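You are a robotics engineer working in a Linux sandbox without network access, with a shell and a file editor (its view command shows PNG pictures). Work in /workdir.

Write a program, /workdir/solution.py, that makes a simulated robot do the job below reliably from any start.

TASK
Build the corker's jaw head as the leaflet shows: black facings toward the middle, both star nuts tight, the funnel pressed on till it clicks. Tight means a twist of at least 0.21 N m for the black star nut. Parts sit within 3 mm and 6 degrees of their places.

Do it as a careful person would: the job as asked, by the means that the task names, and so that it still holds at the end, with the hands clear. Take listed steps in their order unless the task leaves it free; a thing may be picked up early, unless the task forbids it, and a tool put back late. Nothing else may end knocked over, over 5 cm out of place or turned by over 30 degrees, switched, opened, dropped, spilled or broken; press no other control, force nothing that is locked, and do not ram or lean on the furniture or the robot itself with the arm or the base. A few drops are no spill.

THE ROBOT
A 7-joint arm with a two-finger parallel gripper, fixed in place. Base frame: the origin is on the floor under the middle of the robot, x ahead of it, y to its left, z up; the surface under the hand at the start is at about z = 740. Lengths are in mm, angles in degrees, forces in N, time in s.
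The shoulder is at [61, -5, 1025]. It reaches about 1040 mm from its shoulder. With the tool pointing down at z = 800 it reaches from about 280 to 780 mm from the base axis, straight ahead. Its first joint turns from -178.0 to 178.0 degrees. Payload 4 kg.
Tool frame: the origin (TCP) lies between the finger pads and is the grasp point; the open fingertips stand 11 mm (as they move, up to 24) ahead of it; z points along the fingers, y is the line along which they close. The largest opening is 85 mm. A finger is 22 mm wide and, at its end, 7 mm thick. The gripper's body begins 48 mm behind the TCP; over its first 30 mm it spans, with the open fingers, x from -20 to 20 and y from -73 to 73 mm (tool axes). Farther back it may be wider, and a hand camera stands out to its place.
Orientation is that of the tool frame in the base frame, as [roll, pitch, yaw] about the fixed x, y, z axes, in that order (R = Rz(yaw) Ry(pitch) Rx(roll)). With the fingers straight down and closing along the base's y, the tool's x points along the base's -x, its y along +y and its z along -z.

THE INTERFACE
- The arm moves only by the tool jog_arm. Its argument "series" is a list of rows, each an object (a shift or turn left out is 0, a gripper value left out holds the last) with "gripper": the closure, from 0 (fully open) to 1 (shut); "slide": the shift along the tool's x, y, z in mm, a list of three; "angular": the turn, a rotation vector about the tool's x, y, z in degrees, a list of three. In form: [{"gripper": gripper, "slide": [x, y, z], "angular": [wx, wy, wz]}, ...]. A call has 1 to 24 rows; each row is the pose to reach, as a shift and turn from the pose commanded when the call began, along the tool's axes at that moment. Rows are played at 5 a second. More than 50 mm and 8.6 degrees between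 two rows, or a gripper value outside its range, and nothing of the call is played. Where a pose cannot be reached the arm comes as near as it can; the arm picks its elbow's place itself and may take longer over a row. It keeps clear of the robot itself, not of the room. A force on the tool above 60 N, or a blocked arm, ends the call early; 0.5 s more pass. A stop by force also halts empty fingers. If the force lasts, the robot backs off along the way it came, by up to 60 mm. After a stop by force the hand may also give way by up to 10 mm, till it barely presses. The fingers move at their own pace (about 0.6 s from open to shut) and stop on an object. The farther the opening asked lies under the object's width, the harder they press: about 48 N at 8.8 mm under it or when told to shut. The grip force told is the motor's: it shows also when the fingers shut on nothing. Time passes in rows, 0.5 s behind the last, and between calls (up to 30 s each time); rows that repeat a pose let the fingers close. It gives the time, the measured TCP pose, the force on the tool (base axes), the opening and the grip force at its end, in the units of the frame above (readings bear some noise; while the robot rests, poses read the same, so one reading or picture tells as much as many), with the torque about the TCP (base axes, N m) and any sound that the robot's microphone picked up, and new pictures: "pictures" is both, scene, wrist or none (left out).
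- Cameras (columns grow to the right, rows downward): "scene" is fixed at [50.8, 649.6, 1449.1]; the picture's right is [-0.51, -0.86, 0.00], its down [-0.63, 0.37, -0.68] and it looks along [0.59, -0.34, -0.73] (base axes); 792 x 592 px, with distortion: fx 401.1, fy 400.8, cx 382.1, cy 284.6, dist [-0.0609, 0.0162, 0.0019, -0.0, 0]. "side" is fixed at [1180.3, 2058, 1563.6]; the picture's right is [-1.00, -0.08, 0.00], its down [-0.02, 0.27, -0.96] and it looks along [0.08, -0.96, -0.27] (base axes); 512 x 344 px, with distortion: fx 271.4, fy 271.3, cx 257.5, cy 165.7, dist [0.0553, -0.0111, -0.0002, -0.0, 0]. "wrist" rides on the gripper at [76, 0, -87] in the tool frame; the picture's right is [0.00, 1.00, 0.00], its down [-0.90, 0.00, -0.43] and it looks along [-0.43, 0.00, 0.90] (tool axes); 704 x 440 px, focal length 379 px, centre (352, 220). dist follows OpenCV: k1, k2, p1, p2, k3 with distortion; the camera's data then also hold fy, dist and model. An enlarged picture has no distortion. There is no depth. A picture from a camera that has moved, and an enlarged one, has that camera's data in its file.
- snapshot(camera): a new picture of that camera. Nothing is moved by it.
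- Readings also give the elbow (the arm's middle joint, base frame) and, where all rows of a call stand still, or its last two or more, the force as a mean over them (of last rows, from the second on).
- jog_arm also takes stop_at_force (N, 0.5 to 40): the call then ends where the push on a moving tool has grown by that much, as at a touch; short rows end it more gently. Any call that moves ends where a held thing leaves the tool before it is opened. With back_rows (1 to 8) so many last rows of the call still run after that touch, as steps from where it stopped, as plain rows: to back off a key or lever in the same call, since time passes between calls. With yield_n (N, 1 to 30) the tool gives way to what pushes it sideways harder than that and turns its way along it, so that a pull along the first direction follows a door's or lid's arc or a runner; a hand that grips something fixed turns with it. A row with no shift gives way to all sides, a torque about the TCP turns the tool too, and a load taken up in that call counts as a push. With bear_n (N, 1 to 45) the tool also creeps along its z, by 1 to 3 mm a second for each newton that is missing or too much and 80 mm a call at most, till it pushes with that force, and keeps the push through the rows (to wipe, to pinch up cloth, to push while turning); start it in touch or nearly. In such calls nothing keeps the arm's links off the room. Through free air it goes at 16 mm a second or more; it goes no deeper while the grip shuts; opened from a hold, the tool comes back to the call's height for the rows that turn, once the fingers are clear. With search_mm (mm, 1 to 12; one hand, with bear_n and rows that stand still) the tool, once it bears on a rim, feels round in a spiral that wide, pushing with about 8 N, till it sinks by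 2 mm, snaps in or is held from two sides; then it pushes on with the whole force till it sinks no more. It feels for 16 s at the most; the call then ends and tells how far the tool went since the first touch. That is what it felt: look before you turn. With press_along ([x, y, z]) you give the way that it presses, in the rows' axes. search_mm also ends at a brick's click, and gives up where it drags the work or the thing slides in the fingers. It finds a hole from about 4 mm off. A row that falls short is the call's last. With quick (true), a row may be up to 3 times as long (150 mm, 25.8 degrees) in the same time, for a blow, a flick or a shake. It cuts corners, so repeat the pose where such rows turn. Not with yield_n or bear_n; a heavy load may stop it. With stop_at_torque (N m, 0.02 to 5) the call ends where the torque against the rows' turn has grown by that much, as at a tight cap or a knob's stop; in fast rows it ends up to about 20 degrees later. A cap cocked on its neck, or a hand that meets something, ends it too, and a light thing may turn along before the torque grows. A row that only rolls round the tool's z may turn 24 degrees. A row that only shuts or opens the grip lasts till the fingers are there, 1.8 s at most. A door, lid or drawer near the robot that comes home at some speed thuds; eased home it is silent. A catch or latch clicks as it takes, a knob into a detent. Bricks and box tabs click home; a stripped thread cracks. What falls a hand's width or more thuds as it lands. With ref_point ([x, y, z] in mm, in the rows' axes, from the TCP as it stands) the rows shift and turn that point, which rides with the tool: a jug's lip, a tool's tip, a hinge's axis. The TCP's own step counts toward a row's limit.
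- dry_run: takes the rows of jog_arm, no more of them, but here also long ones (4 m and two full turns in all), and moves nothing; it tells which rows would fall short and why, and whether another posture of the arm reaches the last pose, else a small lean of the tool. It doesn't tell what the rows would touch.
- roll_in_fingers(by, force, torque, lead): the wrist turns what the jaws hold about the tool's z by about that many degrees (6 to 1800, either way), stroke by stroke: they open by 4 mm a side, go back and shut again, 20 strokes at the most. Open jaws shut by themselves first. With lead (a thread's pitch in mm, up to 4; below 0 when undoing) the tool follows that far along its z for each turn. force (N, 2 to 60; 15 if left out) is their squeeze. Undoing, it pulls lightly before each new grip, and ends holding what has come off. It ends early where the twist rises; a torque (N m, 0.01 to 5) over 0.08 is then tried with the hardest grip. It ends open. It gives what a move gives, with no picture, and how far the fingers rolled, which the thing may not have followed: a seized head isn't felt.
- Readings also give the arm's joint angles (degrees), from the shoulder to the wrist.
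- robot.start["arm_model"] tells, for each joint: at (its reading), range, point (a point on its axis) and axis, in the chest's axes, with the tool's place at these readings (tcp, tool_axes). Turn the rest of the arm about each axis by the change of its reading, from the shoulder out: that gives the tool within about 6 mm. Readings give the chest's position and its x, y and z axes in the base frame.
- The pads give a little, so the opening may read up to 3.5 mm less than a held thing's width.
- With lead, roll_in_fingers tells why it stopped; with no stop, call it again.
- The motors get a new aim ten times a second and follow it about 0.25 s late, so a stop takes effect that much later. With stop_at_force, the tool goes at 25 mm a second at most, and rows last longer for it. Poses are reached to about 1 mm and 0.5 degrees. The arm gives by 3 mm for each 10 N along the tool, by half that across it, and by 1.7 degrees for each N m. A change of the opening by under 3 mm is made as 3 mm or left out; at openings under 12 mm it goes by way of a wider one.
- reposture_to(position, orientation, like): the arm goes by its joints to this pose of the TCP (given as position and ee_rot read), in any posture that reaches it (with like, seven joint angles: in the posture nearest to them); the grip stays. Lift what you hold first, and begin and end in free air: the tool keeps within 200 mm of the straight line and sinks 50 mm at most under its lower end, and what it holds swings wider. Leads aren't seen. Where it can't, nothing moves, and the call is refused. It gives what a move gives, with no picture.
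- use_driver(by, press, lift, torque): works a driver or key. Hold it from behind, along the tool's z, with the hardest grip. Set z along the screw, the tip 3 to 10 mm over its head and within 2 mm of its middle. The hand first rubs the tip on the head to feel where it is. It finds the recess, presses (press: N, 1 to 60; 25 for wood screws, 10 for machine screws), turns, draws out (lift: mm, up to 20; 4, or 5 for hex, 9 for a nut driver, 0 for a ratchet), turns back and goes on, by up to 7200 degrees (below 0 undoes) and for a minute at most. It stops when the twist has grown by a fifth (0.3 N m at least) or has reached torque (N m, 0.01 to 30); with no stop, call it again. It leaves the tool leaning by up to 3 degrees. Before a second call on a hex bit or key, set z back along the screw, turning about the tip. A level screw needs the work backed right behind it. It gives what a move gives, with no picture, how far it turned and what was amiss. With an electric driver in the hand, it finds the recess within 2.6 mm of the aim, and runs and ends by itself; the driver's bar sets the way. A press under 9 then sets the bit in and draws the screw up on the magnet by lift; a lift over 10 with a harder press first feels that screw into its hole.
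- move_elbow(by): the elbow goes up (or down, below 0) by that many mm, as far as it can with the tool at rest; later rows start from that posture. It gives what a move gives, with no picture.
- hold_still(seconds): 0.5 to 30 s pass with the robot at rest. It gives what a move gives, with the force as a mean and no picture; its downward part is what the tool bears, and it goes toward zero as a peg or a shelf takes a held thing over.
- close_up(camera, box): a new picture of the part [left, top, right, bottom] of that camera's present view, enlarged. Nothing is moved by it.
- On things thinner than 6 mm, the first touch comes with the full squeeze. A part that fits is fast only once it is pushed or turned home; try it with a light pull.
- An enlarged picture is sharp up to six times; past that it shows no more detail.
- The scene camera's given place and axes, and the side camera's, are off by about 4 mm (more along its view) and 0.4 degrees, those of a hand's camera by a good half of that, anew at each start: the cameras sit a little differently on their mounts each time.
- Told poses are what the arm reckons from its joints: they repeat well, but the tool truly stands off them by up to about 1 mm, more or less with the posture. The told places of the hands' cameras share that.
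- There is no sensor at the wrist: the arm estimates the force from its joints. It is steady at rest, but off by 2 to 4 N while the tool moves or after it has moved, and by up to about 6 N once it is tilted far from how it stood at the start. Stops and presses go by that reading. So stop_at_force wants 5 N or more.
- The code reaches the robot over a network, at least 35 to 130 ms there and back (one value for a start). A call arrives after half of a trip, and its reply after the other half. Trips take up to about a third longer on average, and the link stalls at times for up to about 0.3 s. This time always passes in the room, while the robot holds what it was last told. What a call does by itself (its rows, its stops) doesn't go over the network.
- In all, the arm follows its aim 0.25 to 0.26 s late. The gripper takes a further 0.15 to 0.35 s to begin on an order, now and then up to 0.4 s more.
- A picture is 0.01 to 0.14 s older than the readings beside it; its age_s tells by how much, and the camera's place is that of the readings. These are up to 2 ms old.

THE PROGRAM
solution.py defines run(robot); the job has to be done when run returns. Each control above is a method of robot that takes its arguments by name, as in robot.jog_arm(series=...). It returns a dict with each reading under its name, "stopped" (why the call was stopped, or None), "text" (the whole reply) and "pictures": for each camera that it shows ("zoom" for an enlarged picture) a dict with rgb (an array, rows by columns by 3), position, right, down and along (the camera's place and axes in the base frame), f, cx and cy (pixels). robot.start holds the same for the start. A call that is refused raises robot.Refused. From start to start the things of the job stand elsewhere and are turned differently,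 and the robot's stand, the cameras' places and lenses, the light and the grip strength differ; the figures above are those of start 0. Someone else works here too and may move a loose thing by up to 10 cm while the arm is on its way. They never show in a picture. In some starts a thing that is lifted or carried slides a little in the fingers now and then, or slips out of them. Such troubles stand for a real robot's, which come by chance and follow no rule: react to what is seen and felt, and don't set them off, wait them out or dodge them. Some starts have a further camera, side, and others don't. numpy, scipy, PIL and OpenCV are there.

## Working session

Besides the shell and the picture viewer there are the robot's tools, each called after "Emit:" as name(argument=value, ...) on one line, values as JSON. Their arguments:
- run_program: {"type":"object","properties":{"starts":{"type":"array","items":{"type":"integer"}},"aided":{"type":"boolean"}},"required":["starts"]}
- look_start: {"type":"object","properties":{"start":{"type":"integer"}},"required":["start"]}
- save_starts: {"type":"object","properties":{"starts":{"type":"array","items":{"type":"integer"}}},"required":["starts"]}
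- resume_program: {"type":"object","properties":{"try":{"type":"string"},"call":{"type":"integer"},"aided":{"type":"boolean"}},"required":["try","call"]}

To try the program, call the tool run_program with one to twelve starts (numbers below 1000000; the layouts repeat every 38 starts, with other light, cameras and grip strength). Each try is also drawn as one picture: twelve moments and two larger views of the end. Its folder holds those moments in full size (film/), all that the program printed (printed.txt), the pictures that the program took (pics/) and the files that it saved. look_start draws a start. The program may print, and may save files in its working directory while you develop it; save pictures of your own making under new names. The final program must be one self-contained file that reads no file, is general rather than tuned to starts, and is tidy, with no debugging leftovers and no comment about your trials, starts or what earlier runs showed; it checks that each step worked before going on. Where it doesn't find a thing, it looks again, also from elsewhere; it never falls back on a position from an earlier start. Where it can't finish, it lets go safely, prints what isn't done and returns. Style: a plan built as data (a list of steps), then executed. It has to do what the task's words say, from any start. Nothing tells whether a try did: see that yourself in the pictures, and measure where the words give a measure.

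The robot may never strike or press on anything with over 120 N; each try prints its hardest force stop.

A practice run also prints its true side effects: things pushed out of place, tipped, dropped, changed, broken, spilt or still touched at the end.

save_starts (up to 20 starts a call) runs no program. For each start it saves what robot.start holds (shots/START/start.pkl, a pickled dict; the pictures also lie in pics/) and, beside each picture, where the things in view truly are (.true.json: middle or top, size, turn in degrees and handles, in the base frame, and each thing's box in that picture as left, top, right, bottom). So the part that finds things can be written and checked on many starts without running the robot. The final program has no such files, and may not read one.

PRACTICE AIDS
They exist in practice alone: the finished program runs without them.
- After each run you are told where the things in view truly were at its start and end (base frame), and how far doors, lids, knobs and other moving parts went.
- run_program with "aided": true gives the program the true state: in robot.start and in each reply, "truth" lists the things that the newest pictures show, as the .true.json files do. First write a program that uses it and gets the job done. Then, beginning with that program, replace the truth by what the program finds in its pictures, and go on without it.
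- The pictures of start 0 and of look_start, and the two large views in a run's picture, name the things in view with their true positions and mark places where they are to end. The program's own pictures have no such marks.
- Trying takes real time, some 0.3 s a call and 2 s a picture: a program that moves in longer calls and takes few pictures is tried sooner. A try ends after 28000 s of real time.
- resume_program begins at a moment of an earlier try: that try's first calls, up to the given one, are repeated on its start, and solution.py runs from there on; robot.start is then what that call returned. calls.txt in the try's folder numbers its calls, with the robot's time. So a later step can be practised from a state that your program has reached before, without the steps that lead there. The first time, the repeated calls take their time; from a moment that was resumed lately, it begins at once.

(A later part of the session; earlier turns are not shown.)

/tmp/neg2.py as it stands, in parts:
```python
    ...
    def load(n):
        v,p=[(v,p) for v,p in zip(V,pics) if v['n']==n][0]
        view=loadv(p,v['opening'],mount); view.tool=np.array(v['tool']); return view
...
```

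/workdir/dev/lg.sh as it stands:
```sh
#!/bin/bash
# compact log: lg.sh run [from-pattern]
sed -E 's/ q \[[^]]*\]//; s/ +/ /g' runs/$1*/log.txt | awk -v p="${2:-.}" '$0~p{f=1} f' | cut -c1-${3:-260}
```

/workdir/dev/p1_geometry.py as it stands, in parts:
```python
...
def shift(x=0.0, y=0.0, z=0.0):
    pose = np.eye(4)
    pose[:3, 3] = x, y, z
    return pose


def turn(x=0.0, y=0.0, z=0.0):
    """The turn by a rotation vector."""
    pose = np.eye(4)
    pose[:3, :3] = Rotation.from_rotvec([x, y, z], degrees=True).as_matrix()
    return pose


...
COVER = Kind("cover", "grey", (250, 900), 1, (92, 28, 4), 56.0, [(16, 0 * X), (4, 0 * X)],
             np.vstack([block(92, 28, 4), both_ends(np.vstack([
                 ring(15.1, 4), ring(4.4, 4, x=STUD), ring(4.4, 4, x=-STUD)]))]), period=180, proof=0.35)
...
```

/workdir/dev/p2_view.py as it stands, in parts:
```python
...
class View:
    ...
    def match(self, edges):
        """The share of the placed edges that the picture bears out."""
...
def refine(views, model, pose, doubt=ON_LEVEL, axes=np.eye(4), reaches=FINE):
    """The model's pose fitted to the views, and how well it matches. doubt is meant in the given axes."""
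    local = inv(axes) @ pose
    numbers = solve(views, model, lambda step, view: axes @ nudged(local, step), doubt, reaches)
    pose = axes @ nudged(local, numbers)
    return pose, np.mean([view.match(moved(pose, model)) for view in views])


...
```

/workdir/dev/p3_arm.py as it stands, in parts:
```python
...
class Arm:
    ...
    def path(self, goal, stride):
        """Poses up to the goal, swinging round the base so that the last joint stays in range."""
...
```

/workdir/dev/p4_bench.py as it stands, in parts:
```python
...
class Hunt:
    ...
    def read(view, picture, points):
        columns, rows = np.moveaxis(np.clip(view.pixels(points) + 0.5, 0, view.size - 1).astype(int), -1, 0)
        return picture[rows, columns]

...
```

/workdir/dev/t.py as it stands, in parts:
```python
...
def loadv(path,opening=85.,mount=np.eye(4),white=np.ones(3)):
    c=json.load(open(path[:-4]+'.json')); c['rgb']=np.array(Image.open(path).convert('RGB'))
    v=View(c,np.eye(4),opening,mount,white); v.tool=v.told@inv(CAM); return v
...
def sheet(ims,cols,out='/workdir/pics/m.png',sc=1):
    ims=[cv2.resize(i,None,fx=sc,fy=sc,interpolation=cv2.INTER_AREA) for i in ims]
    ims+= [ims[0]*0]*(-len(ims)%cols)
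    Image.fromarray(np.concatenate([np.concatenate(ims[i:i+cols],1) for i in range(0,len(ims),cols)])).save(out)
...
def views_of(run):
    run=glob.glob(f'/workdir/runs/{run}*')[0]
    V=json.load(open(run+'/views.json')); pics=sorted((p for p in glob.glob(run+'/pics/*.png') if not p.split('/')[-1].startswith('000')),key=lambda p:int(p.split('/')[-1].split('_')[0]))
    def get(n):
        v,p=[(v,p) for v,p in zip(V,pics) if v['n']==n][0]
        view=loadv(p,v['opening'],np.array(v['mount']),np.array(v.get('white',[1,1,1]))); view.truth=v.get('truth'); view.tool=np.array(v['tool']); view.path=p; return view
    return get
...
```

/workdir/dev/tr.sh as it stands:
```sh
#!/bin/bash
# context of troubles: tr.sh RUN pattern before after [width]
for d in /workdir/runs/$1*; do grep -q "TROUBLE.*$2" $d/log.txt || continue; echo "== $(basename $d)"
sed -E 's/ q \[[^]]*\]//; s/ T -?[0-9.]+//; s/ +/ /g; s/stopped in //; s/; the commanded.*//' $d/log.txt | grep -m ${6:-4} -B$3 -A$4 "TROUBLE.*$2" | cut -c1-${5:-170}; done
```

```bash
cd /workdir && echo "--13"; grep -n "cover" runs/022_start13/log.txt | head -24 | cut -c1-150; echo "--16"; dev/lg.sh 022_start16 STEP 200 | sed -n 1,50p | sed -E 's/T -?[0-9.]+ //' | cut -c1-190; echo "--19"; grep -B3 -A3 "60" runs/022_start19/log.txt | grep -i -B4 -A3 "force of\|stopped.*60" | sed -E 's/ q \[[^]]*\]//' | cut -c1-220 | head -20
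```

```text
--13
23:  fit v30 cover [ 602.2 -126.   755.3  105.2    0. ] 0.74
25:  fit v31 cover [ 602.4 -126.2  755.3  -75.     0. ] 0.68
26:  fit v32 cover [ 448.6 -215.   755.3  144.1    0. ] 0.24
51:  fit v55 cover [ 568.9 -304.9  755.3   13.6    0. ] 0.18
60:  fit v68 cover [575.6 -24.4 755.3 104.8   0. ] 0.34
64:  fit v73 cover [ 589.1 -140.6  755.3  127.9    0. ] 0.07
66:  fit v74 cover [ 231.7 -264.6  755.3   90.4    0. ] 0.31
69:  fit v75 cover [ 231.  -190.4  755.3   90.7    0. ] 0.31
81:  fit v85 cover [ 602.3 -126.   755.3  105.2    0. ] 0.79
82:  fit v85 cover [ 602.7 -132.1  743.3  105.6    0. ] 0.44
112:  fit v97 cover [796.  146.6 755.3  99.8   0. ] 0.3
113:  fit v97 cover [799.2 142.7 743.3  99.8   0. ] 0.29
117:  fit v104 cover [ 635.1 -198.3  755.3  124.5    0. ] 0.24
118:  fit v104 cover [ 628.9 -182.   743.3   14.9    0. ] 0.22
121:  fit v109 cover [932.5 471.2 755.3  64.4   0. ] 0.11
122:  fit v109 cover [939.8 462.9 743.3  95.7   0. ] 0.12
127:  fit v114 cover [575.7 -24.7 755.3 104.7   0. ] 0.32
128:  fit v114 cover [574.  -34.4 743.3 107.3   0. ] 0.2
133:  fit v115 cover [588.5 -72.9 755.3 104.9   0. ] 0.33
134:  fit v115 cover [600.9 -72.  743.3  15.5   0. ] 0.26
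137:  fit v120 cover [ 589.7 -144.1  755.3  120.     0. ] 0.06
138:  fit v120 cover [ 555.2 -134.8  743.3  104.8    0. ] 0.11
143:  fit v121 cover [ 231.1 -262.6  755.3   90.     0. ] 0.25
144:  fit v121 cover [ 243.2 -255.4  743.3  142.9    0. ] 0.3
--16
STEP outlet bush pressed into the bore 0
 plan_grasp G[428.7 300.2 770.9 36.5 180. ] w23.0 o45 True
 . 50 jog_ 18 [428.3, 299.8, 862.8] [179.6, 0.1, 36.2] F [0.7, 1.0, 0.5] w 44.8 0.1 t 53 
 . 51 jog_ 2 [429.3, 300.1, 810.0] [179.7, 0.2, 36.7] F [-0.7, 0.1, 0.0] w 44.8 0.1 t 54 
 fit v52 outlet bush [429.9 302.1 746.6 -1.2 0. ] 0.93
 . 53 jog_ 1 [430.0, 301.6, 811.5] [-179.8, 0.2, 28.9] F [0.4, 0.1, -0.9] w 44.8 0.1 t 55 
 . 54 jog_ 17 {'stop_at_force': 10} [430.2, 302.0, 770.4] [-179.8, 0.2, 28.7] F [-1.3, 1.0, 0.5] w 44.8 0.0 t 59 
 . 55 jog_ 1 [430.1, 302.0, 770.3] [-179.8, 0.2, 28.7] F [-1.2, 0.8, 0.5] w 22.4 36.3 t 61 
 . 56 jog_ 3 [429.8, 301.6, 830.9] [-179.8, 0.2, 28.7] F [0.0, -0.5, -0.2] w 22.4 36.1 t 62 
 . 57 jog_ 2 [430.4, 301.8, 857.0] [-179.8, 0.2, 28.7] F [0.3, -0.6, 0.8] w 22.4 36.0 t 63 
 . 58 jog_ 9 [620.5, 49.1, 857.9] [-179.7, 0.1, 0.1] F [-1.9, -0.7, -0.6] w 13.4 0.1 t 66 stopped in row 9: the held thing left the tool; the commanded pose is now the measured one
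TROUBLE 58 the outlet bush slipped out of the fingers
 . 59 jog_ 2 [620.3, 49.2, 887.7] [-179.8, 0.1, 0.2] F [-0.5, 0.7, 0.0] w 13.4 0.2 t 67 
STEP outlet bush pressed into the bore 1
 ref v60 [1.69 0.22 4.68] [0. 0. 0.] 0.41
 seated False
 . 61 jog_ 1 [620.4, 49.3, 891.0] [-179.8, 0.1, 0.2] F [-0.2, 0.8, -0.7] w 13.4 0.0 t 68 
 . 62 jog_ 2 [589.6, 46.7, 929.8] [-179.8, -0.1, 4.3] F [-0.5, -0.2, -0.8] w 13.4 0.0 t 69 
 . 63 jog_ 1 [590.1, 46.8, 930.0] [-179.8, -0.1, 4.3] F [-0.4, -0.7, -0.4] w 85.1 0.0 t 70 
 fit v65 outlet bush [ 632.7 -150.9 746.6 0.5 0. ] 0.08
 fit v65 outlet bush [ 637.1 -131. 752.1 87.8 90. ] 0.23
 fit v66 outlet bush [ 584.8 -102.9 746.6 0.4 0. ] 0.12
 fit v66 outlet bush [ 612.4 -102.4 752.1 -162.9 90. ] 0.16
 . 67 jog_ 15 [621.1, 49.0, 905.8] [179.8, 0.1, -115.5] F [-1.3, 1.1, 0.0] w 85.1 0.1 t 74 
 . 69 jog_ 16 [620.4, 48.6, 905.7] [179.9, 0.0, 4.7] F [0.5, -0.3, -1.0] w 85.1 0.0 t 78 
 . 71 jog_ 15 [620.1, 49.9, 905.7] [179.9, 0.0, 124.6] F [1.9, -1.5, 2.1] w 85.1 0.0 t 82 
 hunt outlet bush v68 v70 v72 [620.4 49.8 764.9 -51.2 61.9] 0.51 6
 regroup False
 plan_grasp G[622.4 45.3 787.1 -65.7 165. ] w23.0 o33 False
 . 73 jog_ 24 [622.0, 45.4, 871.4] [179.9, 15.2, -65.8] F [-2.2, -0.2, -0.7] w 32.6 0.1 t 94 
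 . 74 jog_ 2 [623.0, 45.3, 816.8] [-180.0, 15.2, -65.6] F [-0.5, -0.8, -0.1] w 32.6 0.1 t 95 
 . 76 jog_ 1 [628.7, 47.2, 819.6] [173.0, 16.5, -70.6] F [-0.8, 0.1, 0.3] w 32.6 0.1 t 96 
 . 77 jog_ 14 {'stop_at_force': 10} [625.1, 45.9, 789.4] [173.3, 16.5, -70.5] F [-0.5, -1.0, 5.5] w 32.6 0.1 t 99 
TROUBLE 77 the fingers met something beside the outlet bush
 . 78 jog_ 1 [624.9, 45.8, 789.5] [173.2, 16.6, -70.5] F [0.8, -0.6, 2.7] w 32.6 0.8 t 100 
 . 79 jog_ 4 [625.4, 45.7, 864.0] [173.0, 16.5, -70.6] F [-1.1, 1.0, -1.4] w 32.6 0.1 t 101 
STEP outlet bush pressed into the bore 2
 ref v80 [ 1.5 -2.31 3.13] [0. 0. 0.] 0.96
 seated False
 . 81 jog_ 2 [625.8, 45.5, 890.8] [173.1, 16.5, -70.6] F [-2.3, -0.4, -1.9] w 32.6 0.0 t 102 
 . 82 jog_ 10 [590.8, 47.2, 931.1] [-179.9, 0.3, 4.8] F [0.9, -0.3, -2.1] w 32.6 0.1 t 105 
 . 83 jog_ 1 [590.8, 47.0, 930.8] [-179.8, 0.3, 4.5] F [0.1, -0.3, -1.6] w 85.1 0.0 t 107 
 . 85 jog_ 15 [620.5, 49.9, 905.1] [-179.8, 0.0, 124.6] F [0.9, 1.1, -1.0] w 85.1 0.0 t 110 
 . 87 jog_ 16 [620.6, 49.9, 905.9] [-180.0, 0.1, 4.5] F [-0.4, 0.7, -0.4] w 85.1 0.1 t 114 
 . 89 jog_ 15 [620.2, 49.9, 906.0] [179.9, 0.0, -115.7] F [2.6, 0.6, -0.4] w 85.1 0.1 t 118 
 hunt outlet bush v86 v88 v90 [620.4 49.9 764.9 -18.7 62.9] 0.5 6
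 regroup False
 plan_grasp G[622.5 45.5 787.1 -64.7 165. ] w23.0 o33 False
 . 91 jog_ 7 [622.7, 45.1, 871.8] [179.9, 15.1, -64.6] F [-1.1, -0.2, -0.7] w 32.3 0.0 t 127 
 . 92 jog_ 2 [622.2, 45.2, 816.3] [179.9, 15.2, -64.7] F [1.1, 1.3, -0.6] w 32.3 0.1 t 128 
--19
--
   . 71 jog_ 1  [618.9, 49.1, 798.9] [180.0, -0.1, 0.3] F [-0.6, 1.0, -3.4] T -0.19 w 0.0 35.2 t 94 
   . 72 jog_ 7 {'stop_at_force': 6} [619.9, 49.2, 791.3] [179.7, 0.3, 0.3] F [-0.8, 1.4, -0.2] T -0.05 w 0.0 36.8 t 96 stopped in row 5: the force on the tool changed by as much as was asked; the commanded pose now lies 
  touch 6.3
   . 73 jog_ 10 {'bear_n': 44} [620.4, 49.1, 785.0] [179.7, 0.0, 0.3] F [-1.1, 1.3, -0.9] T -0.15 w 0.0 37.2 t 97 stopped in row 5: the force on the tool passed its limit at 60 N (the readings are from after the stop); t
  press 6.3
   . 74 jog_ 2  [621.0, 48.9, 814.5] [179.7, -0.2, 0.3] F [0.4, 2.0, -2.2] T -0.02 w 0.0 34.9 t 98 
   . 75 jog_ 1  [621.1, 49.0, 814.6] [179.7, -0.2, 0.3] F [0.4, 1.9, -2.1] T -0.02 w 40.0 0.0 t 100 
```

```bash
cd /workdir && dev/lg.sh 022_start18 "STEP cover" 200 | sed -E 's/T -?[0-9.]+ //' | sed -n 1,75p | cut -c1-170
```

```text
STEP cover on the studs 0
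 plan_grasp G[ 696.1 -136. 772.7 66.9 180. ] w56.0 o78 True
 . 279 jog_ 1 [578.6, 55.2, 856.2] [179.8, -0.1, 89.9] F [-2.6, -0.4, -2.0] w 78.0 0.0 t 362 
 . 280 jog_ 7 [696.5, -135.9, 856.8] [-179.9, 0.0, 66.8] F [-1.6, 0.4, -0.1] w 78.0 0.0 t 364 
 . 281 jog_ 2 [696.5, -136.3, 801.1] [-179.9, 0.1, 66.8] F [-1.0, -1.4, 0.7] w 78.0 0.0 t 365 
 fit v282 cover [ 697.3 -135.1 756.1 66.8 0. ] 0.77
 . 283 jog_ 1 [697.1, -134.9, 800.9] [-179.9, 0.1, 66.8] F [-0.2, -0.9, 0.4] w 78.0 0.1 t 366 
 . 284 jog_ 12 {'stop_at_force': 10} [697.1, -134.7, 772.5] [-179.9, 0.1, 66.8] F [-2.2, 0.2, -0.2] w 78.0 0.0 t 368 
 . 285 jog_ 1 [697.0, -134.7, 772.5] [-179.9, 0.1, 66.8] F [-3.0, 0.1, 0.4] w 56.0 36.9 t 370 
 . 286 jog_ 3 [696.4, -135.8, 831.6] [-179.8, 0.1, 66.8] F [-0.8, 0.0, -2.3] w 56.0 37.0 t 371 
 . 287 jog_ 1 [696.8, -135.6, 847.4] [-179.8, 0.1, 66.8] F [0.6, -1.8, -2.1] w 56.0 36.7 t 372 
 . 288 jog_ 20 [569.4, 99.2, 848.2] [-179.7, 0.3, -90.0] F [-2.6, -1.5, -2.7] w 56.0 36.5 t 376 
 . 289 jog_ 1 [570.2, 98.9, 834.1] [-179.8, 0.3, -89.8] F [-3.3, -0.3, -2.4] w 56.0 37.1 t 377 
 ref v290 [-0.22 0.2 -1.34] [0.71 0.01 0. ] 0.28
 fit v290 cover [569. 97.7 812.6 -89.7 0.3] 0.99
 in_fingers [1.54 1.23 5.06] [ 0.06 0.1 -0.1 ]
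 housing v290 [ 0. -0.84 0. ] 0.14
 . 291 jog_ 2 [569.8, 99.8, 865.9] [-179.8, 0.3, -89.8] F [-2.0, 0.0, -3.6] w 56.0 36.9 t 378 
 setting_place [ 556.1 -77.2 765.6 -107.7 179.8]
 . 292 jog_ 5 [555.1, -76.5, 866.2] [-179.9, 0.2, -107.7] F [-2.2, 0.1, -2.1] w 56.0 36.6 t 381 
 . 293 jog_ 3 [555.3, -78.9, 780.9] [-180.0, -0.4, -107.6] F [-3.3, -2.0, 0.8] w 56.0 38.4 t 382 
 . 294 jog_ 7 {'stop_at_force': 6} [555.1, -78.8, 781.0] [179.9, -0.3, -107.6] F [-4.2, -2.5, 0.3] w 56.0 37.2 t 383 stopped in row 3: the force on the tool changed by as
 . 295 jog_ 1 [555.7, -76.9, 780.8] [179.9, 0.2, -107.6] F [-3.6, -0.2, -1.6] w 70.3 0.2 t 384 
 . 296 jog_ 2 [555.5, -77.9, 825.9] [-180.0, 0.2, -107.6] F [-2.0, -0.8, -3.1] w 70.3 0.1 t 385 
TROUBLE 296 the cover slid in the fingers
 . 297 jog_ 2 [555.5, -77.0, 865.1] [-180.0, 0.2, -107.6] F [-2.9, -0.5, -0.6] w 70.3 0.1 t 386 
STEP cover on the studs 1
 regroup False
 plan_grasp G[553.5 -79.7 761.2 72.5 180. ] w56.0 o78 True
 . 298 jog_ 23 [553.3, -79.1, 856.3] [179.9, 0.1, 72.4] F [-3.7, 0.1, 1.2] w 78.4 0.1 t 391 
 . 299 jog_ 2 [553.7, -79.1, 800.9] [-179.9, 0.1, 72.3] F [-2.3, -1.5, 2.2] w 78.4 0.1 t 392 
 fit v300 cover [ 554.2 -90.4 744.1 -112.8 0. ] 0.31
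 . 301 jog_ 4 [553.6, -79.2, 890.2] [179.9, 0.1, 72.3] F [-3.2, 1.4, -1.5] w 78.4 0.0 t 394 
 . 302 jog_ 11 [523.5, -75.6, 930.6] [179.9, 0.1, -8.6] F [-2.9, -0.3, -0.2] w 78.4 0.1 t 396 
 . 303 jog_ 1 [523.8, -75.8, 929.6] [179.9, 0.1, -8.0] F [-2.8, -0.1, -0.1] w 85.0 0.1 t 397 
 fit v305 outlet bush [549.1 -84.2 746.1 5.5 0. ] 0.17
 fit v305 outlet bush [ 553.4 -88.6 751.6 -167.1 90. ] 0.36
 fit v305 cover [554. -80. 756.1 73.6 0. ] 0.66
 fit v305 cover [552.1 -78.3 744.1 8.9 0. ] 0.45
 fit v305 star nut [554.4 -79.9 748.1 1.7 0. ] 0.32
 fit v305 star nut [553.7 -80.2 748.1 40.8 180. ] 0.26
 fit v305 star nut [ 556.5 -85.8 755.1 -148.1 90. ] 0.43
 fit v305 star nut [557.7 -85.1 755.1 124. 90. ] 0.43
 fit v306 cover [554.9 -78.1 756.1 73.1 0. ] 0.41
 fit v307 outlet bush [ 547.5 -156.5 746.1 0.8 0. ] 0.09
 fit v307 outlet bush [ 553.2 -159.8 751.6 71.3 90. ] 0.37
 fit v308 cover [553.9 -80. 756.1 73.6 0. ] 0.68
 fit v308 cover [551.9 -78.2 744.1 157.6 0. ] 0.46
 fit v309 cover [553.9 -79.8 756.1 73.1 0. ] 0.36
 . 310 jog_ 14 [553.3, 39.0, 904.4] [-179.9, 0.0, -116.1] F [-3.6, 0.3, -0.6] w 85.0 0.1 t 403 
 . 312 jog_ 16 [553.6, 38.4, 905.3] [179.9, 0.2, 4.2] F [-2.9, -1.0, -0.7] w 85.0 0.0 t 407 
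 . 314 jog_ 15 [553.2, 38.4, 905.2] [180.0, 0.2, 124.2] F [-2.5, -0.9, 0.6] w 85.0 0.1 t 410 
 hunt cover v311 v313 v315 [ 456.1 -89.8 834.3 -143.1 87. ] 0.17 11
 . 316 jog_ 18 [504.9, -156.1, 929.2] [-179.8, 0.0, -17.3] F [-2.7, -0.1, -0.2] w 85.0 0.0 t 426 
 fit v318 cover [554.5 -78.2 756.1 73.2 0. ] 0.68
 fit v318 cover [553. -74.6 744.1 71.6 0. ] 0.37
 fit v318 star nut [554.2 -71.7 748.1 -2.4 0. ] 0.27
 fit v318 star nut [553.6 -69.1 748.1 2.9 180. ] 0.2
 fit v318 star nut [561. -72.8 755.1 -85.9 90. ] 0.39
 fit v318 star nut [ 561. -75. 755.1 -179.8 90. ] 0.38
 fit v319 cover [554.1 -77.9 756.1 74.2 0. ] 0.5
 fit v320 outlet bush [ 550.3 -160.9 746.1 -4.5 0. ] 0.19
 fit v320 outlet bush [ 545.1 -164.8 751.6 -16.7 90. ] 0.51
 fit v320 star nut [ 547.8 -158.3 748.1 43.2 0. ] 0.2
 fit v320 star nut [ 551.1 -159.4 748.1 44. 180. ] 0.14
 fit v320 star nut [ 551. -157.4 755.1 73.6 90. ] 0.5
 fit v320 star nut [ 550.5 -159. 755.1 -18. 90. ] 0.57
 fit v321 cover [ 545.2 -106.9 756.1 73.6 0. ] 0.37
 fit v321 cover [ 545.4 -103.6 744.1 73.1 0. ] 0.25
 fit v322 cover [ 545. -106.8 756.1 75.9 0. ] 0.2
 . 323 jog_ 5 [529.4, 8.0, 929.4] [179.9, 0.0, 0.7] F [-3.1, 0.1, 0.3] w 85.0 0.1 t 429 
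 fit v325 outlet bush [555.2 -87.9 746.1 11.9 0. ] 0.28
 fit v325 outlet bush [ 568.8 -95.9 751.6 -136.2 90. ] 0.28
 fit v325 cover [554.2 -81.6 756.1 72.6 0. ] 0.44
 fit v325 cover [550.5 -86. 744.1 77. 0. ] 0.43
```

View /workdir/runs/022_start18/film.png

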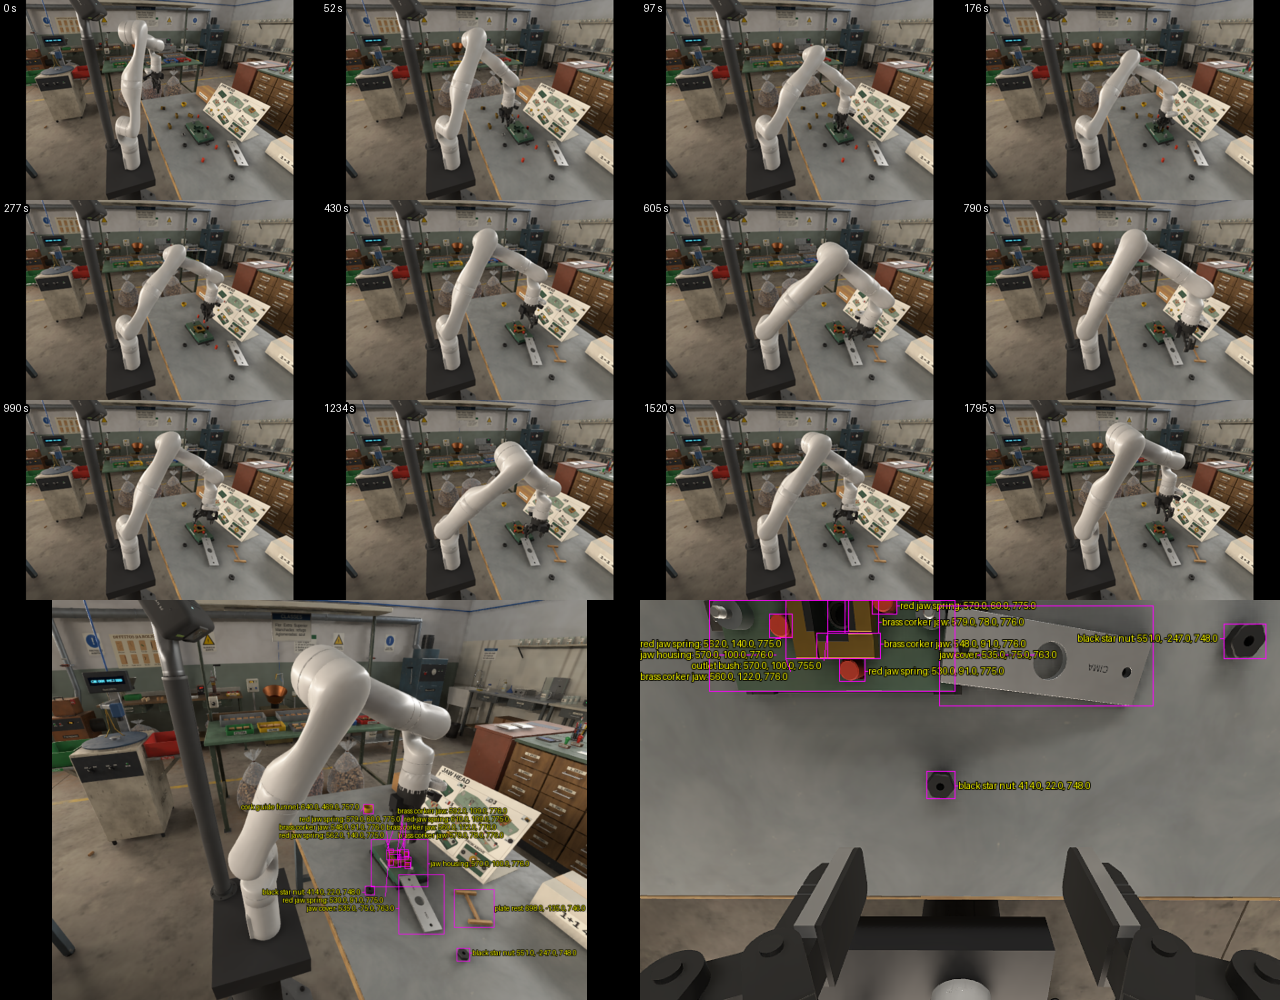

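```bash
cd /workdir && cat > /tmp/a.py <<'E'
exec(open('/workdir/dev/t.py').read())
g=views_of('022_start18'); h=views_of('022_start13'); k=views_of('022_start16')
ims=[]
for v in (g(290),g(304),g(306),h(31),k(60),k(80)):
    ims.append(v.rgb); print([t for t in v.truth if 'cover' in t[0] or 'bush' in t[0]], v.rgb.shape)
sheet([cv2.resize(i,(704,440)) for i in ims],2)
E
python3 /tmp/a.py
```

```text
[['outlet bush', 570.0, 100.0, 755.0, -29.0, 0], ['jaw cover', 570.0, 99.0, 813.0, 90.0, 0]] (440, 704, 3)
[['outlet bush', 570.0, 100.0, 755.0, -29.0, 0], ['jaw cover', 556.0, -79.0, 762.0, 72.0, 11]] (440, 704, 3)
[['outlet bush', 570.0, 100.0, 755.0, -29.0, 0], ['jaw cover', 556.0, -79.0, 762.0, 72.0, 11]] (440, 704, 3)
[['outlet bush', 621.0, 272.0, 746.0, 85.0, 0], ['jaw cover', 605.0, -128.0, 756.0, -75.0, 0]] (440, 704, 3)
[['outlet bush', 620.0, 49.0, 763.0, 56.0, 119], ['jaw cover', 630.0, -192.0, 756.0, -69.0, 0]] (440, 704, 3)
[['outlet bush', 620.0, 50.0, 763.0, 53.0, 119], ['jaw cover', 630.0, -192.0, 756.0, -69.0, 0]] (440, 704, 3)
```

View /workdir/pics/m.png

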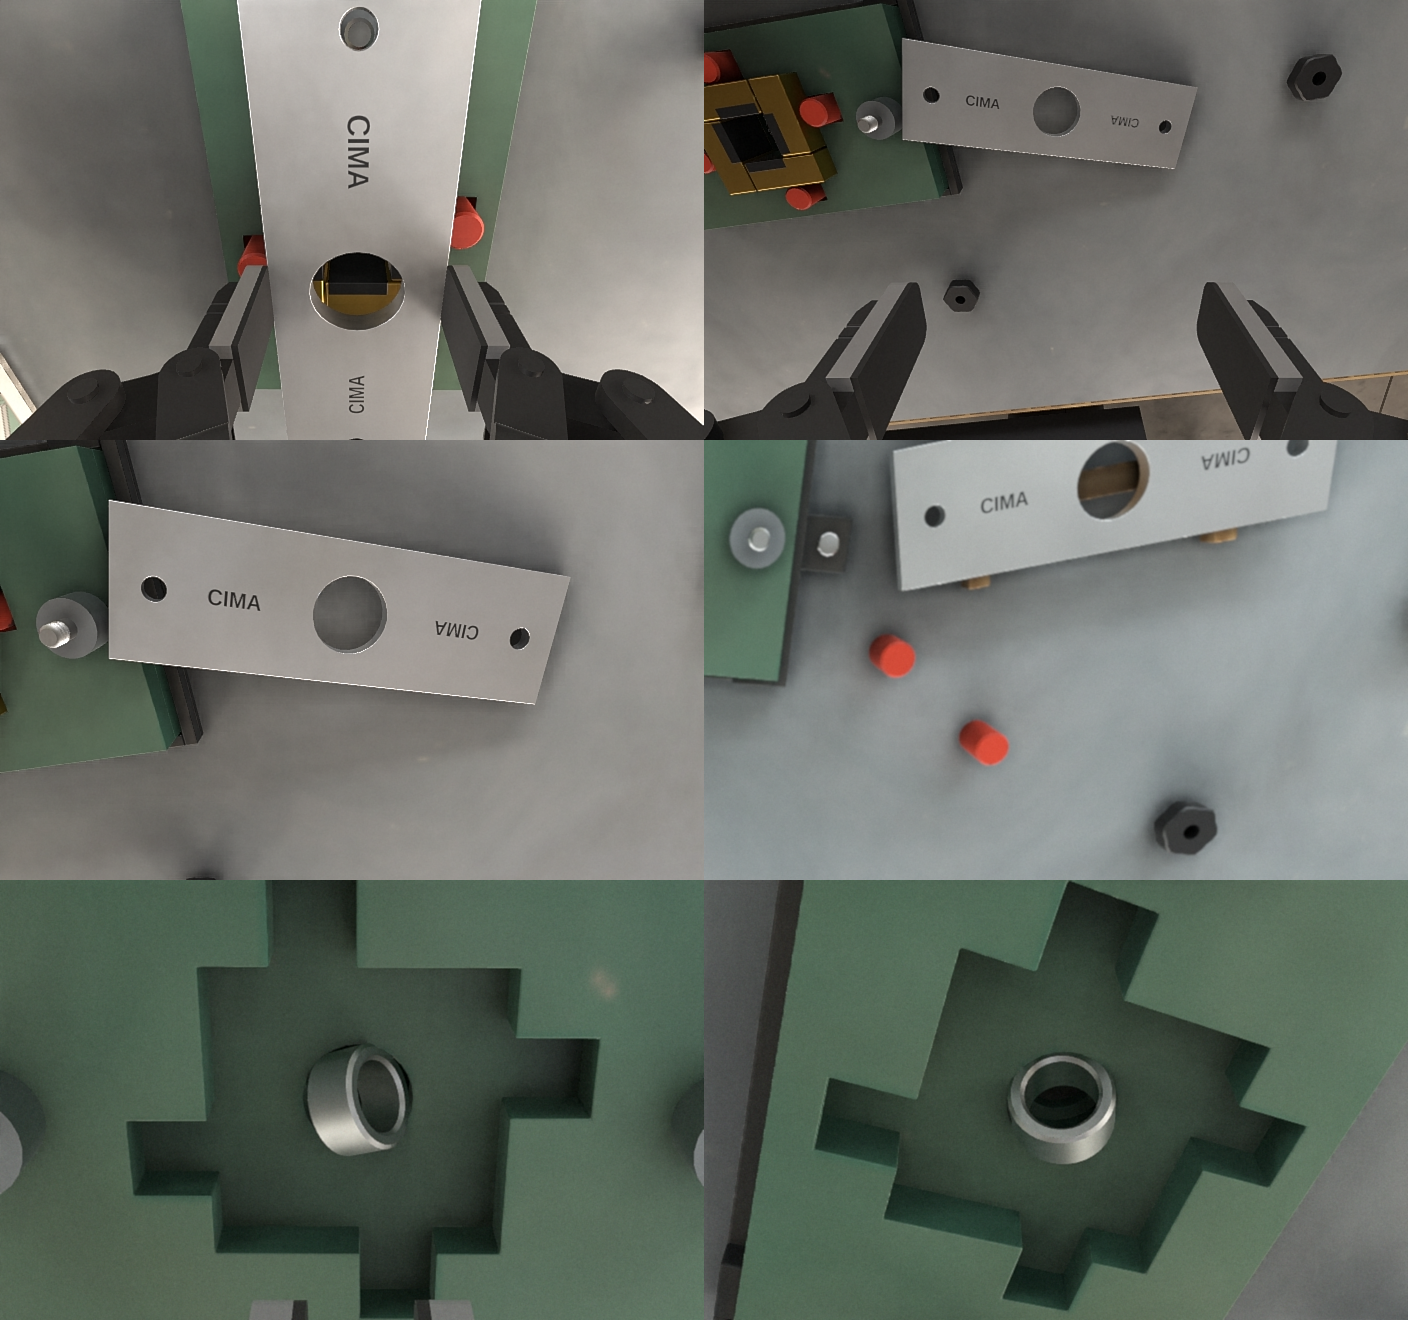

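```bash
cd /workdir && dev/lg.sh 022_start18 "TROUBLE 296" 200 | grep -E "hunt|plan_grasp|setting_place|TROUBLE|in_fingers" | head -30 | cut -c1-130; echo; dev/tr.sh 022 "not well gripped" 7 0 150 1
```

```text
TROUBLE 296 the cover slid in the fingers
 plan_grasp G[553.5 -79.7 761.2 72.5 180. ] w56.0 o78 True
 hunt cover v311 v313 v315 [ 456.1 -89.8 834.3 -143.1 87. ] 0.17 11
 hunt cover v328 v330 v332 [555. -79.3 763.2 72.6 11. ] 0.8 11
 plan_grasp G[554.9 -82. 777.6 72.7 169.6] w56.0 o78 False
 setting_place [554.7 -77.5 758.6 73.5 179.4]
 plan_grasp G[555.2 -78.9 761.2 73.4 180. ] w56.0 o78 True
 hunt cover v361 v363 v365 [ 554.6 -78.2 763.4 -106.6 11.5] 0.79 11
 plan_grasp G[553.7 -81.9 777.5 73.4 165. ] w56.0 o78 False
 setting_place [554.2 -79. 758.8 74.1 176.4]
 plan_grasp G[553.9 -78.3 761.2 74. 180. ] w56.0 o78 True
 hunt cover v393 v395 v397 [ 554.6 -78.8 763.3 -105.9 11.1] 0.76 11
 plan_grasp G[554.6 -81.4 777.7 74.1 169.6] w56.0 o78 False
 setting_place [554.6 -77.6 758.3 75. 179.2]
 plan_grasp G[554.9 -78.5 761.2 75.2 180. ] w56.0 o78 True
 hunt cover v426 v428 v430 [ 553.9 -79. 763.5 -104.7 11.1] 0.76 11
 plan_grasp G[554. -81.6 777.8 75.3 169.6] w56.0 o78 False
 setting_place [554.5 -78. 758.7 76.2 179.4]
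 plan_grasp G[555.1 -77.9 761.2 76.2 180. ] w56.0 o78 True
 hunt cover v459 v461 v463 [ 553.8 -78.5 763.9 -103.8 11.2] 0.8 11
 plan_grasp G[553.9 -81.2 778.2 76.2 169.6] w56.0 o78 False
 setting_place [554.6 -77.5 758.9 77.1 179.1]
TROUBLE 477 the cover could not be stood up within reach
 plan_grasp G[555.6 -77.9 761.2 77.1 180. ] w56.0 o78 True
 hunt cover v492 v494 v496 [ 452.8 -69.5 796.1 -151.1 92.8] 0.12 12
 hunt cover v509 v511 v513 [ 554.6 -78.5 763.1 -102.7 11.1] 0.77 10
 plan_grasp G[ 555.1 -78.6 777.7 -102.3 178.1] w56.0 o78 False
 setting_place [ 555.2 -74.8 759.9 -102.2 168.9]
 plan_grasp G[554.3 -77.7 761.2 77.9 180. ] w56.0 o78 True
 hunt cover v541 v543 v545 [ 481.6 -86.3 842.7 -149. 71.9] 0.11 12

== 022_start13
 . 219 jog_ 2 [526.4, 294.7, 861.2] [-179.9, -45.0, 140.1] F [0.3, -0.9, -0.3] w 66.2 0.1 t 298 
 . 220 jog_ 2 [525.9, 295.2, 806.8] [-179.8, -45.0, 140.0] F [-2.4, -1.1, 1.2] w 66.2 0.0 t 299 
 fit v221 jaw [520. 301.2 748.4 30.3 89.8] 1.0
 . 222 jog_ 1 [526.4, 296.3, 806.6] [-179.8, -44.9, 140.0] F [-2.9, -1.5, 1.1] w 66.2 0.0 t 300 
 . 223 jog_ 18 {'stop_at_force': 10} [525.7, 295.9, 763.9] [-179.8, -44.9, 139.9] F [-2.0, -1.4, 0.2] w 66.2 0.0 t 305 
 . 224 jog_ 1 [525.7, 295.8, 763.9] [-179.8, -44.9, 139.9] F [-1.7, -1.1, 0.4] w 51.1 37.2 t 306 
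 . 225 jog_ 1 [525.7, 295.8, 763.9] [-179.8, -44.9, 140.0] F [-1.9, -1.2, 0.4] w 65.9 0.0 t 307 
TROUBLE 225 the jaw is not well gripped
== 022_start15
 . 147 jog_ 16 [758.4, 402.5, 861.1] [179.5, -19.8, 29.8] F [0.9, -1.5, -0.5] w 65.5 0.0 t 194 
 . 148 jog_ 2 [758.0, 403.2, 807.2] [179.7, -19.9, 29.7] F [-0.3, -0.8, -0.1] w 65.5 0.1 t 195 
 fit v149 jaw [764.1 406.3 754.9 99.7 0. ] 0.94
 . 150 jog_ 1 [758.6, 403.6, 808.0] [-179.8, -20.0, 29.5] F [-0.7, -1.7, 0.5] w 65.5 0.1 t 196 
 . 151 jog_ 15 {'stop_at_force': 10} [759.4, 404.0, 770.7] [-179.8, -20.0, 29.5] F [-0.4, -0.4, 0.4] w 65.5 0.1 t 200 
 . 152 jog_ 1 [759.3, 403.9, 770.5] [-179.7, -20.0, 29.5] F [-0.2, -0.6, 0.7] w 47.2 37.8 t 201 
 . 153 jog_ 1 [759.3, 403.9, 770.5] [-180.0, -20.0, 29.6] F [-0.6, -0.5, 0.5] w 66.2 0.1 t 203 
TROUBLE 153 the jaw is not well gripped
== 022_start16
 . 168 jog_ 24 [623.1, 40.6, 877.8] [179.8, -29.1, 71.1] F [-1.5, 1.9, 0.3] w 32.6 0.1 t 272 
 . 169 jog_ 5 [623.7, 39.3, 871.6] [179.9, -35.4, 110.0] F [-0.4, 1.4, -1.0] w 32.6 0.1 t 274 
 . 170 jog_ 2 [624.0, 39.1, 816.8] [180.0, -35.2, 109.9] F [-0.3, 0.3, 0.0] w 32.6 0.1 t 275 
 . 172 jog_ 2 [615.2, 36.1, 821.0] [167.0, -32.0, 123.8] F [-1.3, 0.0, -0.4] w 32.6 0.0 t 276 
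 . 173 jog_ 14 {'stop_at_force': 10} [620.6, 38.3, 790.5] [167.2, -32.1, 123.6] F [-2.7, -1.2, 4.6] w 33.3 1.4 t 279 
 . 174 jog_ 1 [621.6, 34.9, 792.1] [166.9, -31.8, 124.0] F [-2.7, -4.1, 6.2] w 14.4 0.4 t 281 
 . 175 jog_ 1 [621.5, 34.9, 792.1] [166.9, -32.0, 124.1] F [-1.4, 0.4, -0.8] w 33.3 0.0 t 283 
TROUBLE 175 the outlet bush is not well gripped
== 022_start3
 . 69 jog_ 10 [493.3, 157.1, 864.1] [-180.0, -0.2, 24.7] F [-0.5, 1.6, -2.3] w 44.8 0.0 t 63 
 . 70 jog_ 2 [492.5, 158.6, 809.4] [179.9, -0.1, 24.8] F [-2.4, 1.5, -1.4] w 44.8 0.1 t 65 
 fit v71 outlet bush [494.4 157.9 745.7 -0.3 0. ] 0.9
 . 72 jog_ 1 [495.2, 158.5, 809.8] [179.9, -0.1, 29.4] F [-0.2, 0.9, -1.0] w 44.8 0.1 t 66 
 . 73 jog_ 16 {'stop_at_force': 10} [493.8, 158.6, 769.2] [179.9, 0.0, 29.4] F [-0.7, 0.6, -0.8] w 44.8 0.1 t 69 
 . 74 jog_ 1 [493.8, 158.6, 769.2] [179.9, 0.0, 29.4] F [-1.0, 0.6, -0.4] w 14.0 0.1 t 70 
 . 75 jog_ 1 [493.8, 158.6, 769.2] [179.9, 0.0, 29.4] F [-1.0, 0.8, -0.6] w 44.8 0.3 t 72 
TROUBLE 75 the outlet bush is not well gripped
```

```bash
cd /workdir && cat > /tmp/a.py <<'E'
exec(open('/workdir/dev/t.py').read())
import re
for d in sorted(glob.glob('/workdir/runs/022_*')):
    run=os.path.basename(d); L=open(d+'/log.txt').read().split('\n')
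    V=json.load(open(d+'/views.json')); 
    pics=sorted((p for p in glob.glob(d+'/pics/*.png') if not p.split('/')[-1].startswith('000')),key=lambda p:int(p.split('/')[-1].split('_')[0]))
    out=[]
    for l in L:
        m=re.match(r'  fit v(\d+) cover \[([^\]]*)\] (\S+)',l)
        if m and float(m.group(3))>0.3 and len(out)<6:
            n=int(m.group(1)); p=np.array(m.group(2).split(),float)
            if p[2]>790: continue
            v,pp=[(v,q) for v,q in zip(V,pics) if v['n']==n][0]
            view=loadv(pp,v['opening'],np.array(v['mount']),np.array(v['white'])); view.tool=np.array(v['tool'])
            pose=shift(*p[:3])@turn(z=p[3])
            a,s=refine([view],COVER.edges,pose,(10,10,4,0,0,20))
            t=[t for t in v['truth'] if t[0]=='jaw cover']
            ok=t and norm(np.array(t[0][1:3])-p[:2])<8
            out.append(f"{'+' if ok else '-'}{m.group(3)}>{s:.2f}({a[2,3]-p[2]:.1f})")
    print(run[4:],*out)
E
python3 /tmp/a.py; sed -n 81,84p runs/022_start13/log.txt | cut -c1-100; dev/tr.sh 022_start18 "fell short" 5 0 200; dev/lg.sh 022_start15 "TROUBLE 153" 150 | head -14
```

```text
start0 +0.64>0.64(1.4) +0.93>0.96(0.4) +0.99>0.99(0.1)
start1 -0.35>0.36(2.1) -0.54>0.50(-1.4) -0.45>0.49(-2.7) +0.94>0.94(1.0) +0.98>0.97(-0.4) +0.99>0.99(0.5)
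start13 +0.74>0.74(-0.4) +0.68>0.75(-1.0) -0.34>0.31(1.4) -0.31>0.22(1.6) -0.31>0.26(-0.5) +0.79>0.79(-0.2)
start15 -0.42>0.41(2.1) +0.97>0.97(1.0) +0.79>0.79(-0.2) +0.97>0.97(0.2)
start16 +0.89>0.89(2.3) +0.82>0.97(1.9)
start17 +0.94>0.93(1.3) +0.98>0.98(0.7) -0.41>0.40(-0.9) +0.94>0.97(0.7)
start18 +0.84>0.84(1.1) +0.92>0.96(1.0) +0.77>0.96(1.0) -0.31>0.33(0.6) +0.66>0.78(4.4) +0.45>0.45(-0.0)
start19 -0.44>0.43(0.3) +0.9>0.89(1.2) +0.84>0.83(1.2) +0.78>0.98(1.1)
start2 -0.48>0.49(0.9) +0.91>0.89(1.4) +0.8>0.81(0.7) -0.31>0.33(-0.3) +0.73>0.98(1.2)
start3 +0.86>0.86(1.2) +0.85>0.86(0.1) -0.33>0.31(0.4) +0.93>0.99(0.7)
start44 +0.96>0.94(2.1) +0.86>0.91(1.1) +0.88>0.89(0.5)
start50 +0.93>0.93(1.4) +0.8>0.82(0.8) +0.99>0.99(0.5)
  fit v85 cover [ 602.3 -126.   755.3  105.2    0. ] 0.79
  fit v85 cover [ 602.7 -132.1  743.3  105.6    0. ] 0.44
  fit v85 star nut [ 602.7 -130.3  747.3   -3.3    0. ] 0.38
  fit v85 star nut [ 602.5 -132.3  747.3   -5.4  180. ] 0.34
== 022_start18
 setting_place [ 555. -75.3 759.9 -100.7 169.2]
 . 635 jog_ 1 [555.7, -77.7, 850.0] [177.2, -0.1, -100.6] F [-3.2, 0.6, -4.2] w 56.0 35.9 t 947 
 . 636 jog_ 2 [555.2, -75.8, 850.1] [-180.0, -10.7, -100.6] F [-1.6, 0.2, -3.7] w 56.0 35.5 t 948 
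 . 637 jog_ 2 [556.2, -75.6, 780.1] [179.8, -10.8, -100.7] F [-6.2, 0.9, 10.5] w 56.0 35.6 t 949 
 . 638 jog_ 1 [556.2, -75.6, 780.0] [180.0, -10.7, -100.7] F [-9.2, 1.1, 20.4] w 56.0 35.2 t 949 
TROUBLE 638 the arm fell short of its goal
TROUBLE 153 the jaw is not well gripped
 . 154 jog_ 4 [759.2, 403.0, 864.5] [-180.0, -19.9, 29.5] F [0.3, -1.1, -0.6] T 0.12 w 66.2 0.0 t 204 
STEP jaw 4 in the pocket 1
 . 155 jog_ 2 [759.7, 403.5, 890.1] [180.0, -20.0, 29.6] F [0.2, 0.1, -0.2] T 0.09 w 66.2 0.0 t 205 
 . 156 jog_ 4 [653.2, 346.9, 929.1] [179.8, -32.1, 28.2] F [0.5, -1.0, -1.0] T 0.16 w 66.2 0.1 t 208 
 . 157 jog_ 1 [653.2, 346.9, 929.1] [179.8, -32.1, 28.2] F [0.4, -0.9, -0.9] T 0.17 w 85.3 0.1 t 209 
 fit v159 jaw [763.2 405.7 754.9 100.1 0. ] 0.93
 fit v159 jaw [761.6 407. 748.9 99.8 90. ] 0.28
 fit v159 jaw [ 756.4 398. 748.9 -168.9 90. ] 0.4
 fit v159 jaw [757.5 397.6 761.9 -79.7 90. ] 0.43
 fit v159 jaw [758.8 398.2 761.9 99.6 90. ] 0.26
 fit v159 jaw [763.2 405.6 754.9 -79.9 180. ] 0.63
 fit v159 funnel [765.1 405.5 756.9 -12.3 0. ] 0.11
 fit v159 funnel [755.7 407.8 760.6 101.1 65.6] 0.32
```

```bash
cd /workdir && sed -n 85,90p runs/022_start13/log.txt | cut -c1-100; dev/lg.sh 022_start15 "TROUBLE 153" 150 | grep -v "^ fit" | sed -n 7,22p; grep -h "plan_grasp.*False" runs/02[12]*/log.txt | wc -l; for d in runs/02[12]*; do awk '/plan_grasp.*False/{g=$0; n=0} g&&/jog_ 1 /{ if ($0 ~ / w [0-9.]+ [2-4][0-9]\./) {match($0,/ w [0-9.]+ /); split(g,a," w"); print a[2], substr($0,RSTART,RLENGTH); g=""} }' $d/log.txt; done | sort | uniq -c | awk '{printf "%s>%s ", $2,$6}'
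```

```text
  fit v85 star nut [ 601.  -128.9  754.3  104.7   90. ] 0.83
  fit v85 star nut [ 601.3 -129.9  754.3   13.8   90. ] 0.59
   . 86 jog_ 8  [382.9, 321.8, 1038.9] [179.8, 0.3, 40.0] F [-1.4, 0.7, 2.0] T 0.15 w 85.3 0.2 t 87 
   . 88 jog_ 5  [528.5, 412.6, 1043.3] [-179.9, -14.7, 38.2] F [-2.3, -1.1, 0.2] T -0.04 w 85.3 0.0 
   . 90 jog_ 9  [642.6, 89.5, 1043.6] [-179.6, -15.2, 7.8] F [-0.5, 1.2, 0.4] T -0.13 w 85.3 0.0 t 9
  fit v92 outlet bush [ 644.9 -149.8  745.3   -1.3    0. ] 0.07
 regroup False
 plan_grasp G[757.5 404.7 770.6 10.1 160. ] w44 o66 False
 . 160 jog_ 4 [758.2, 404.3, 863.0] [-180.0, -19.9, 10.2] F [0.7, -0.6, 0.2] T 0.11 w 66.2 0.0 t 212 
 . 161 jog_ 2 [757.6, 404.6, 807.8] [-179.9, -20.0, 10.2] F [0.5, -0.8, -1.4] T 0.07 w 66.2 0.0 t 214 
 . 163 jog_ 1 [758.6, 405.2, 808.4] [-179.9, -20.0, 10.2] F [0.7, -1.6, -0.5] T 0.28 w 66.2 0.2 t 215 
 . 164 jog_ 15 {'stop_at_force': 10} [758.5, 405.1, 771.1] [-179.9, -20.0, 9.7] F [-0.1, -0.7, 1.2] T 0.15 w 66.2 0.0 t 218 
 . 165 jog_ 1 [758.4, 405.1, 771.1] [-179.8, -20.0, 9.7] F [-0.1, -0.5, 1.2] T 0.15 w 43.9 30.4 t 220 
 . 166 jog_ 3 [758.5, 404.3, 830.2] [-179.9, -20.0, 9.7] F [-0.1, -1.6, -1.3] T 0.1 w 43.9 30.7 t 221 
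 setting_place [629.8 337. 771.1 9.7 160. ]
 . 167 jog_ 2 [758.7, 404.8, 861.6] [-179.9, -19.9, 9.7] F [-0.4, -1.2, -2.3] T 0.09 w 43.9 30.9 t 222 
 . 168 jog_ 4 [630.6, 337.4, 861.6] [-179.9, -19.9, 9.7] F [0.2, -0.5, -2.6] T 0.07 w 43.9 30.5 t 225 
 . 169 jog_ 2 [629.2, 336.6, 785.0] [-179.9, -20.0, 9.7] F [-0.7, -0.8, -2.0] T 0.11 w 43.9 30.7 t 227 
 . 170 jog_ 7 {'stop_at_force': 6} [630.1, 337.7, 771.3] [-179.9, -20.0, 9.7] F [-0.2, -1.4, 1.0] T 0.15 w 43.9 30.8 t 229 
 . 171 jog_ 1 [629.8, 337.6, 769.8] [-179.9, -20.0, 9.7] F [-0.4, -1.2, 0.0] T 0.15 w 57.6 0.0 t 230 
 . 172 jog_ 3 [629.8, 337.7, 830.2] [-179.8, -20.1, 9.7] F [-0.5, -0.4, 0.1] T 0.03 w 57.6 0.1 t 231 
 plan_grasp G[634.5 347.9 782. -80.3 180. ] w18.2 o40 True
81
16.0>15.5 16.0>15.6 16.0>15.8 16.0>16.0 18>17.9 18>18.0 18>18.1 23.0>22.7 23.0>22.8 30>29.9 30.0>29.5 44>43.9 44>44.0 44>46.4 44>47.2 44>51.1 50.0>49.7 50.0>50.0 56.0>56.0 
```

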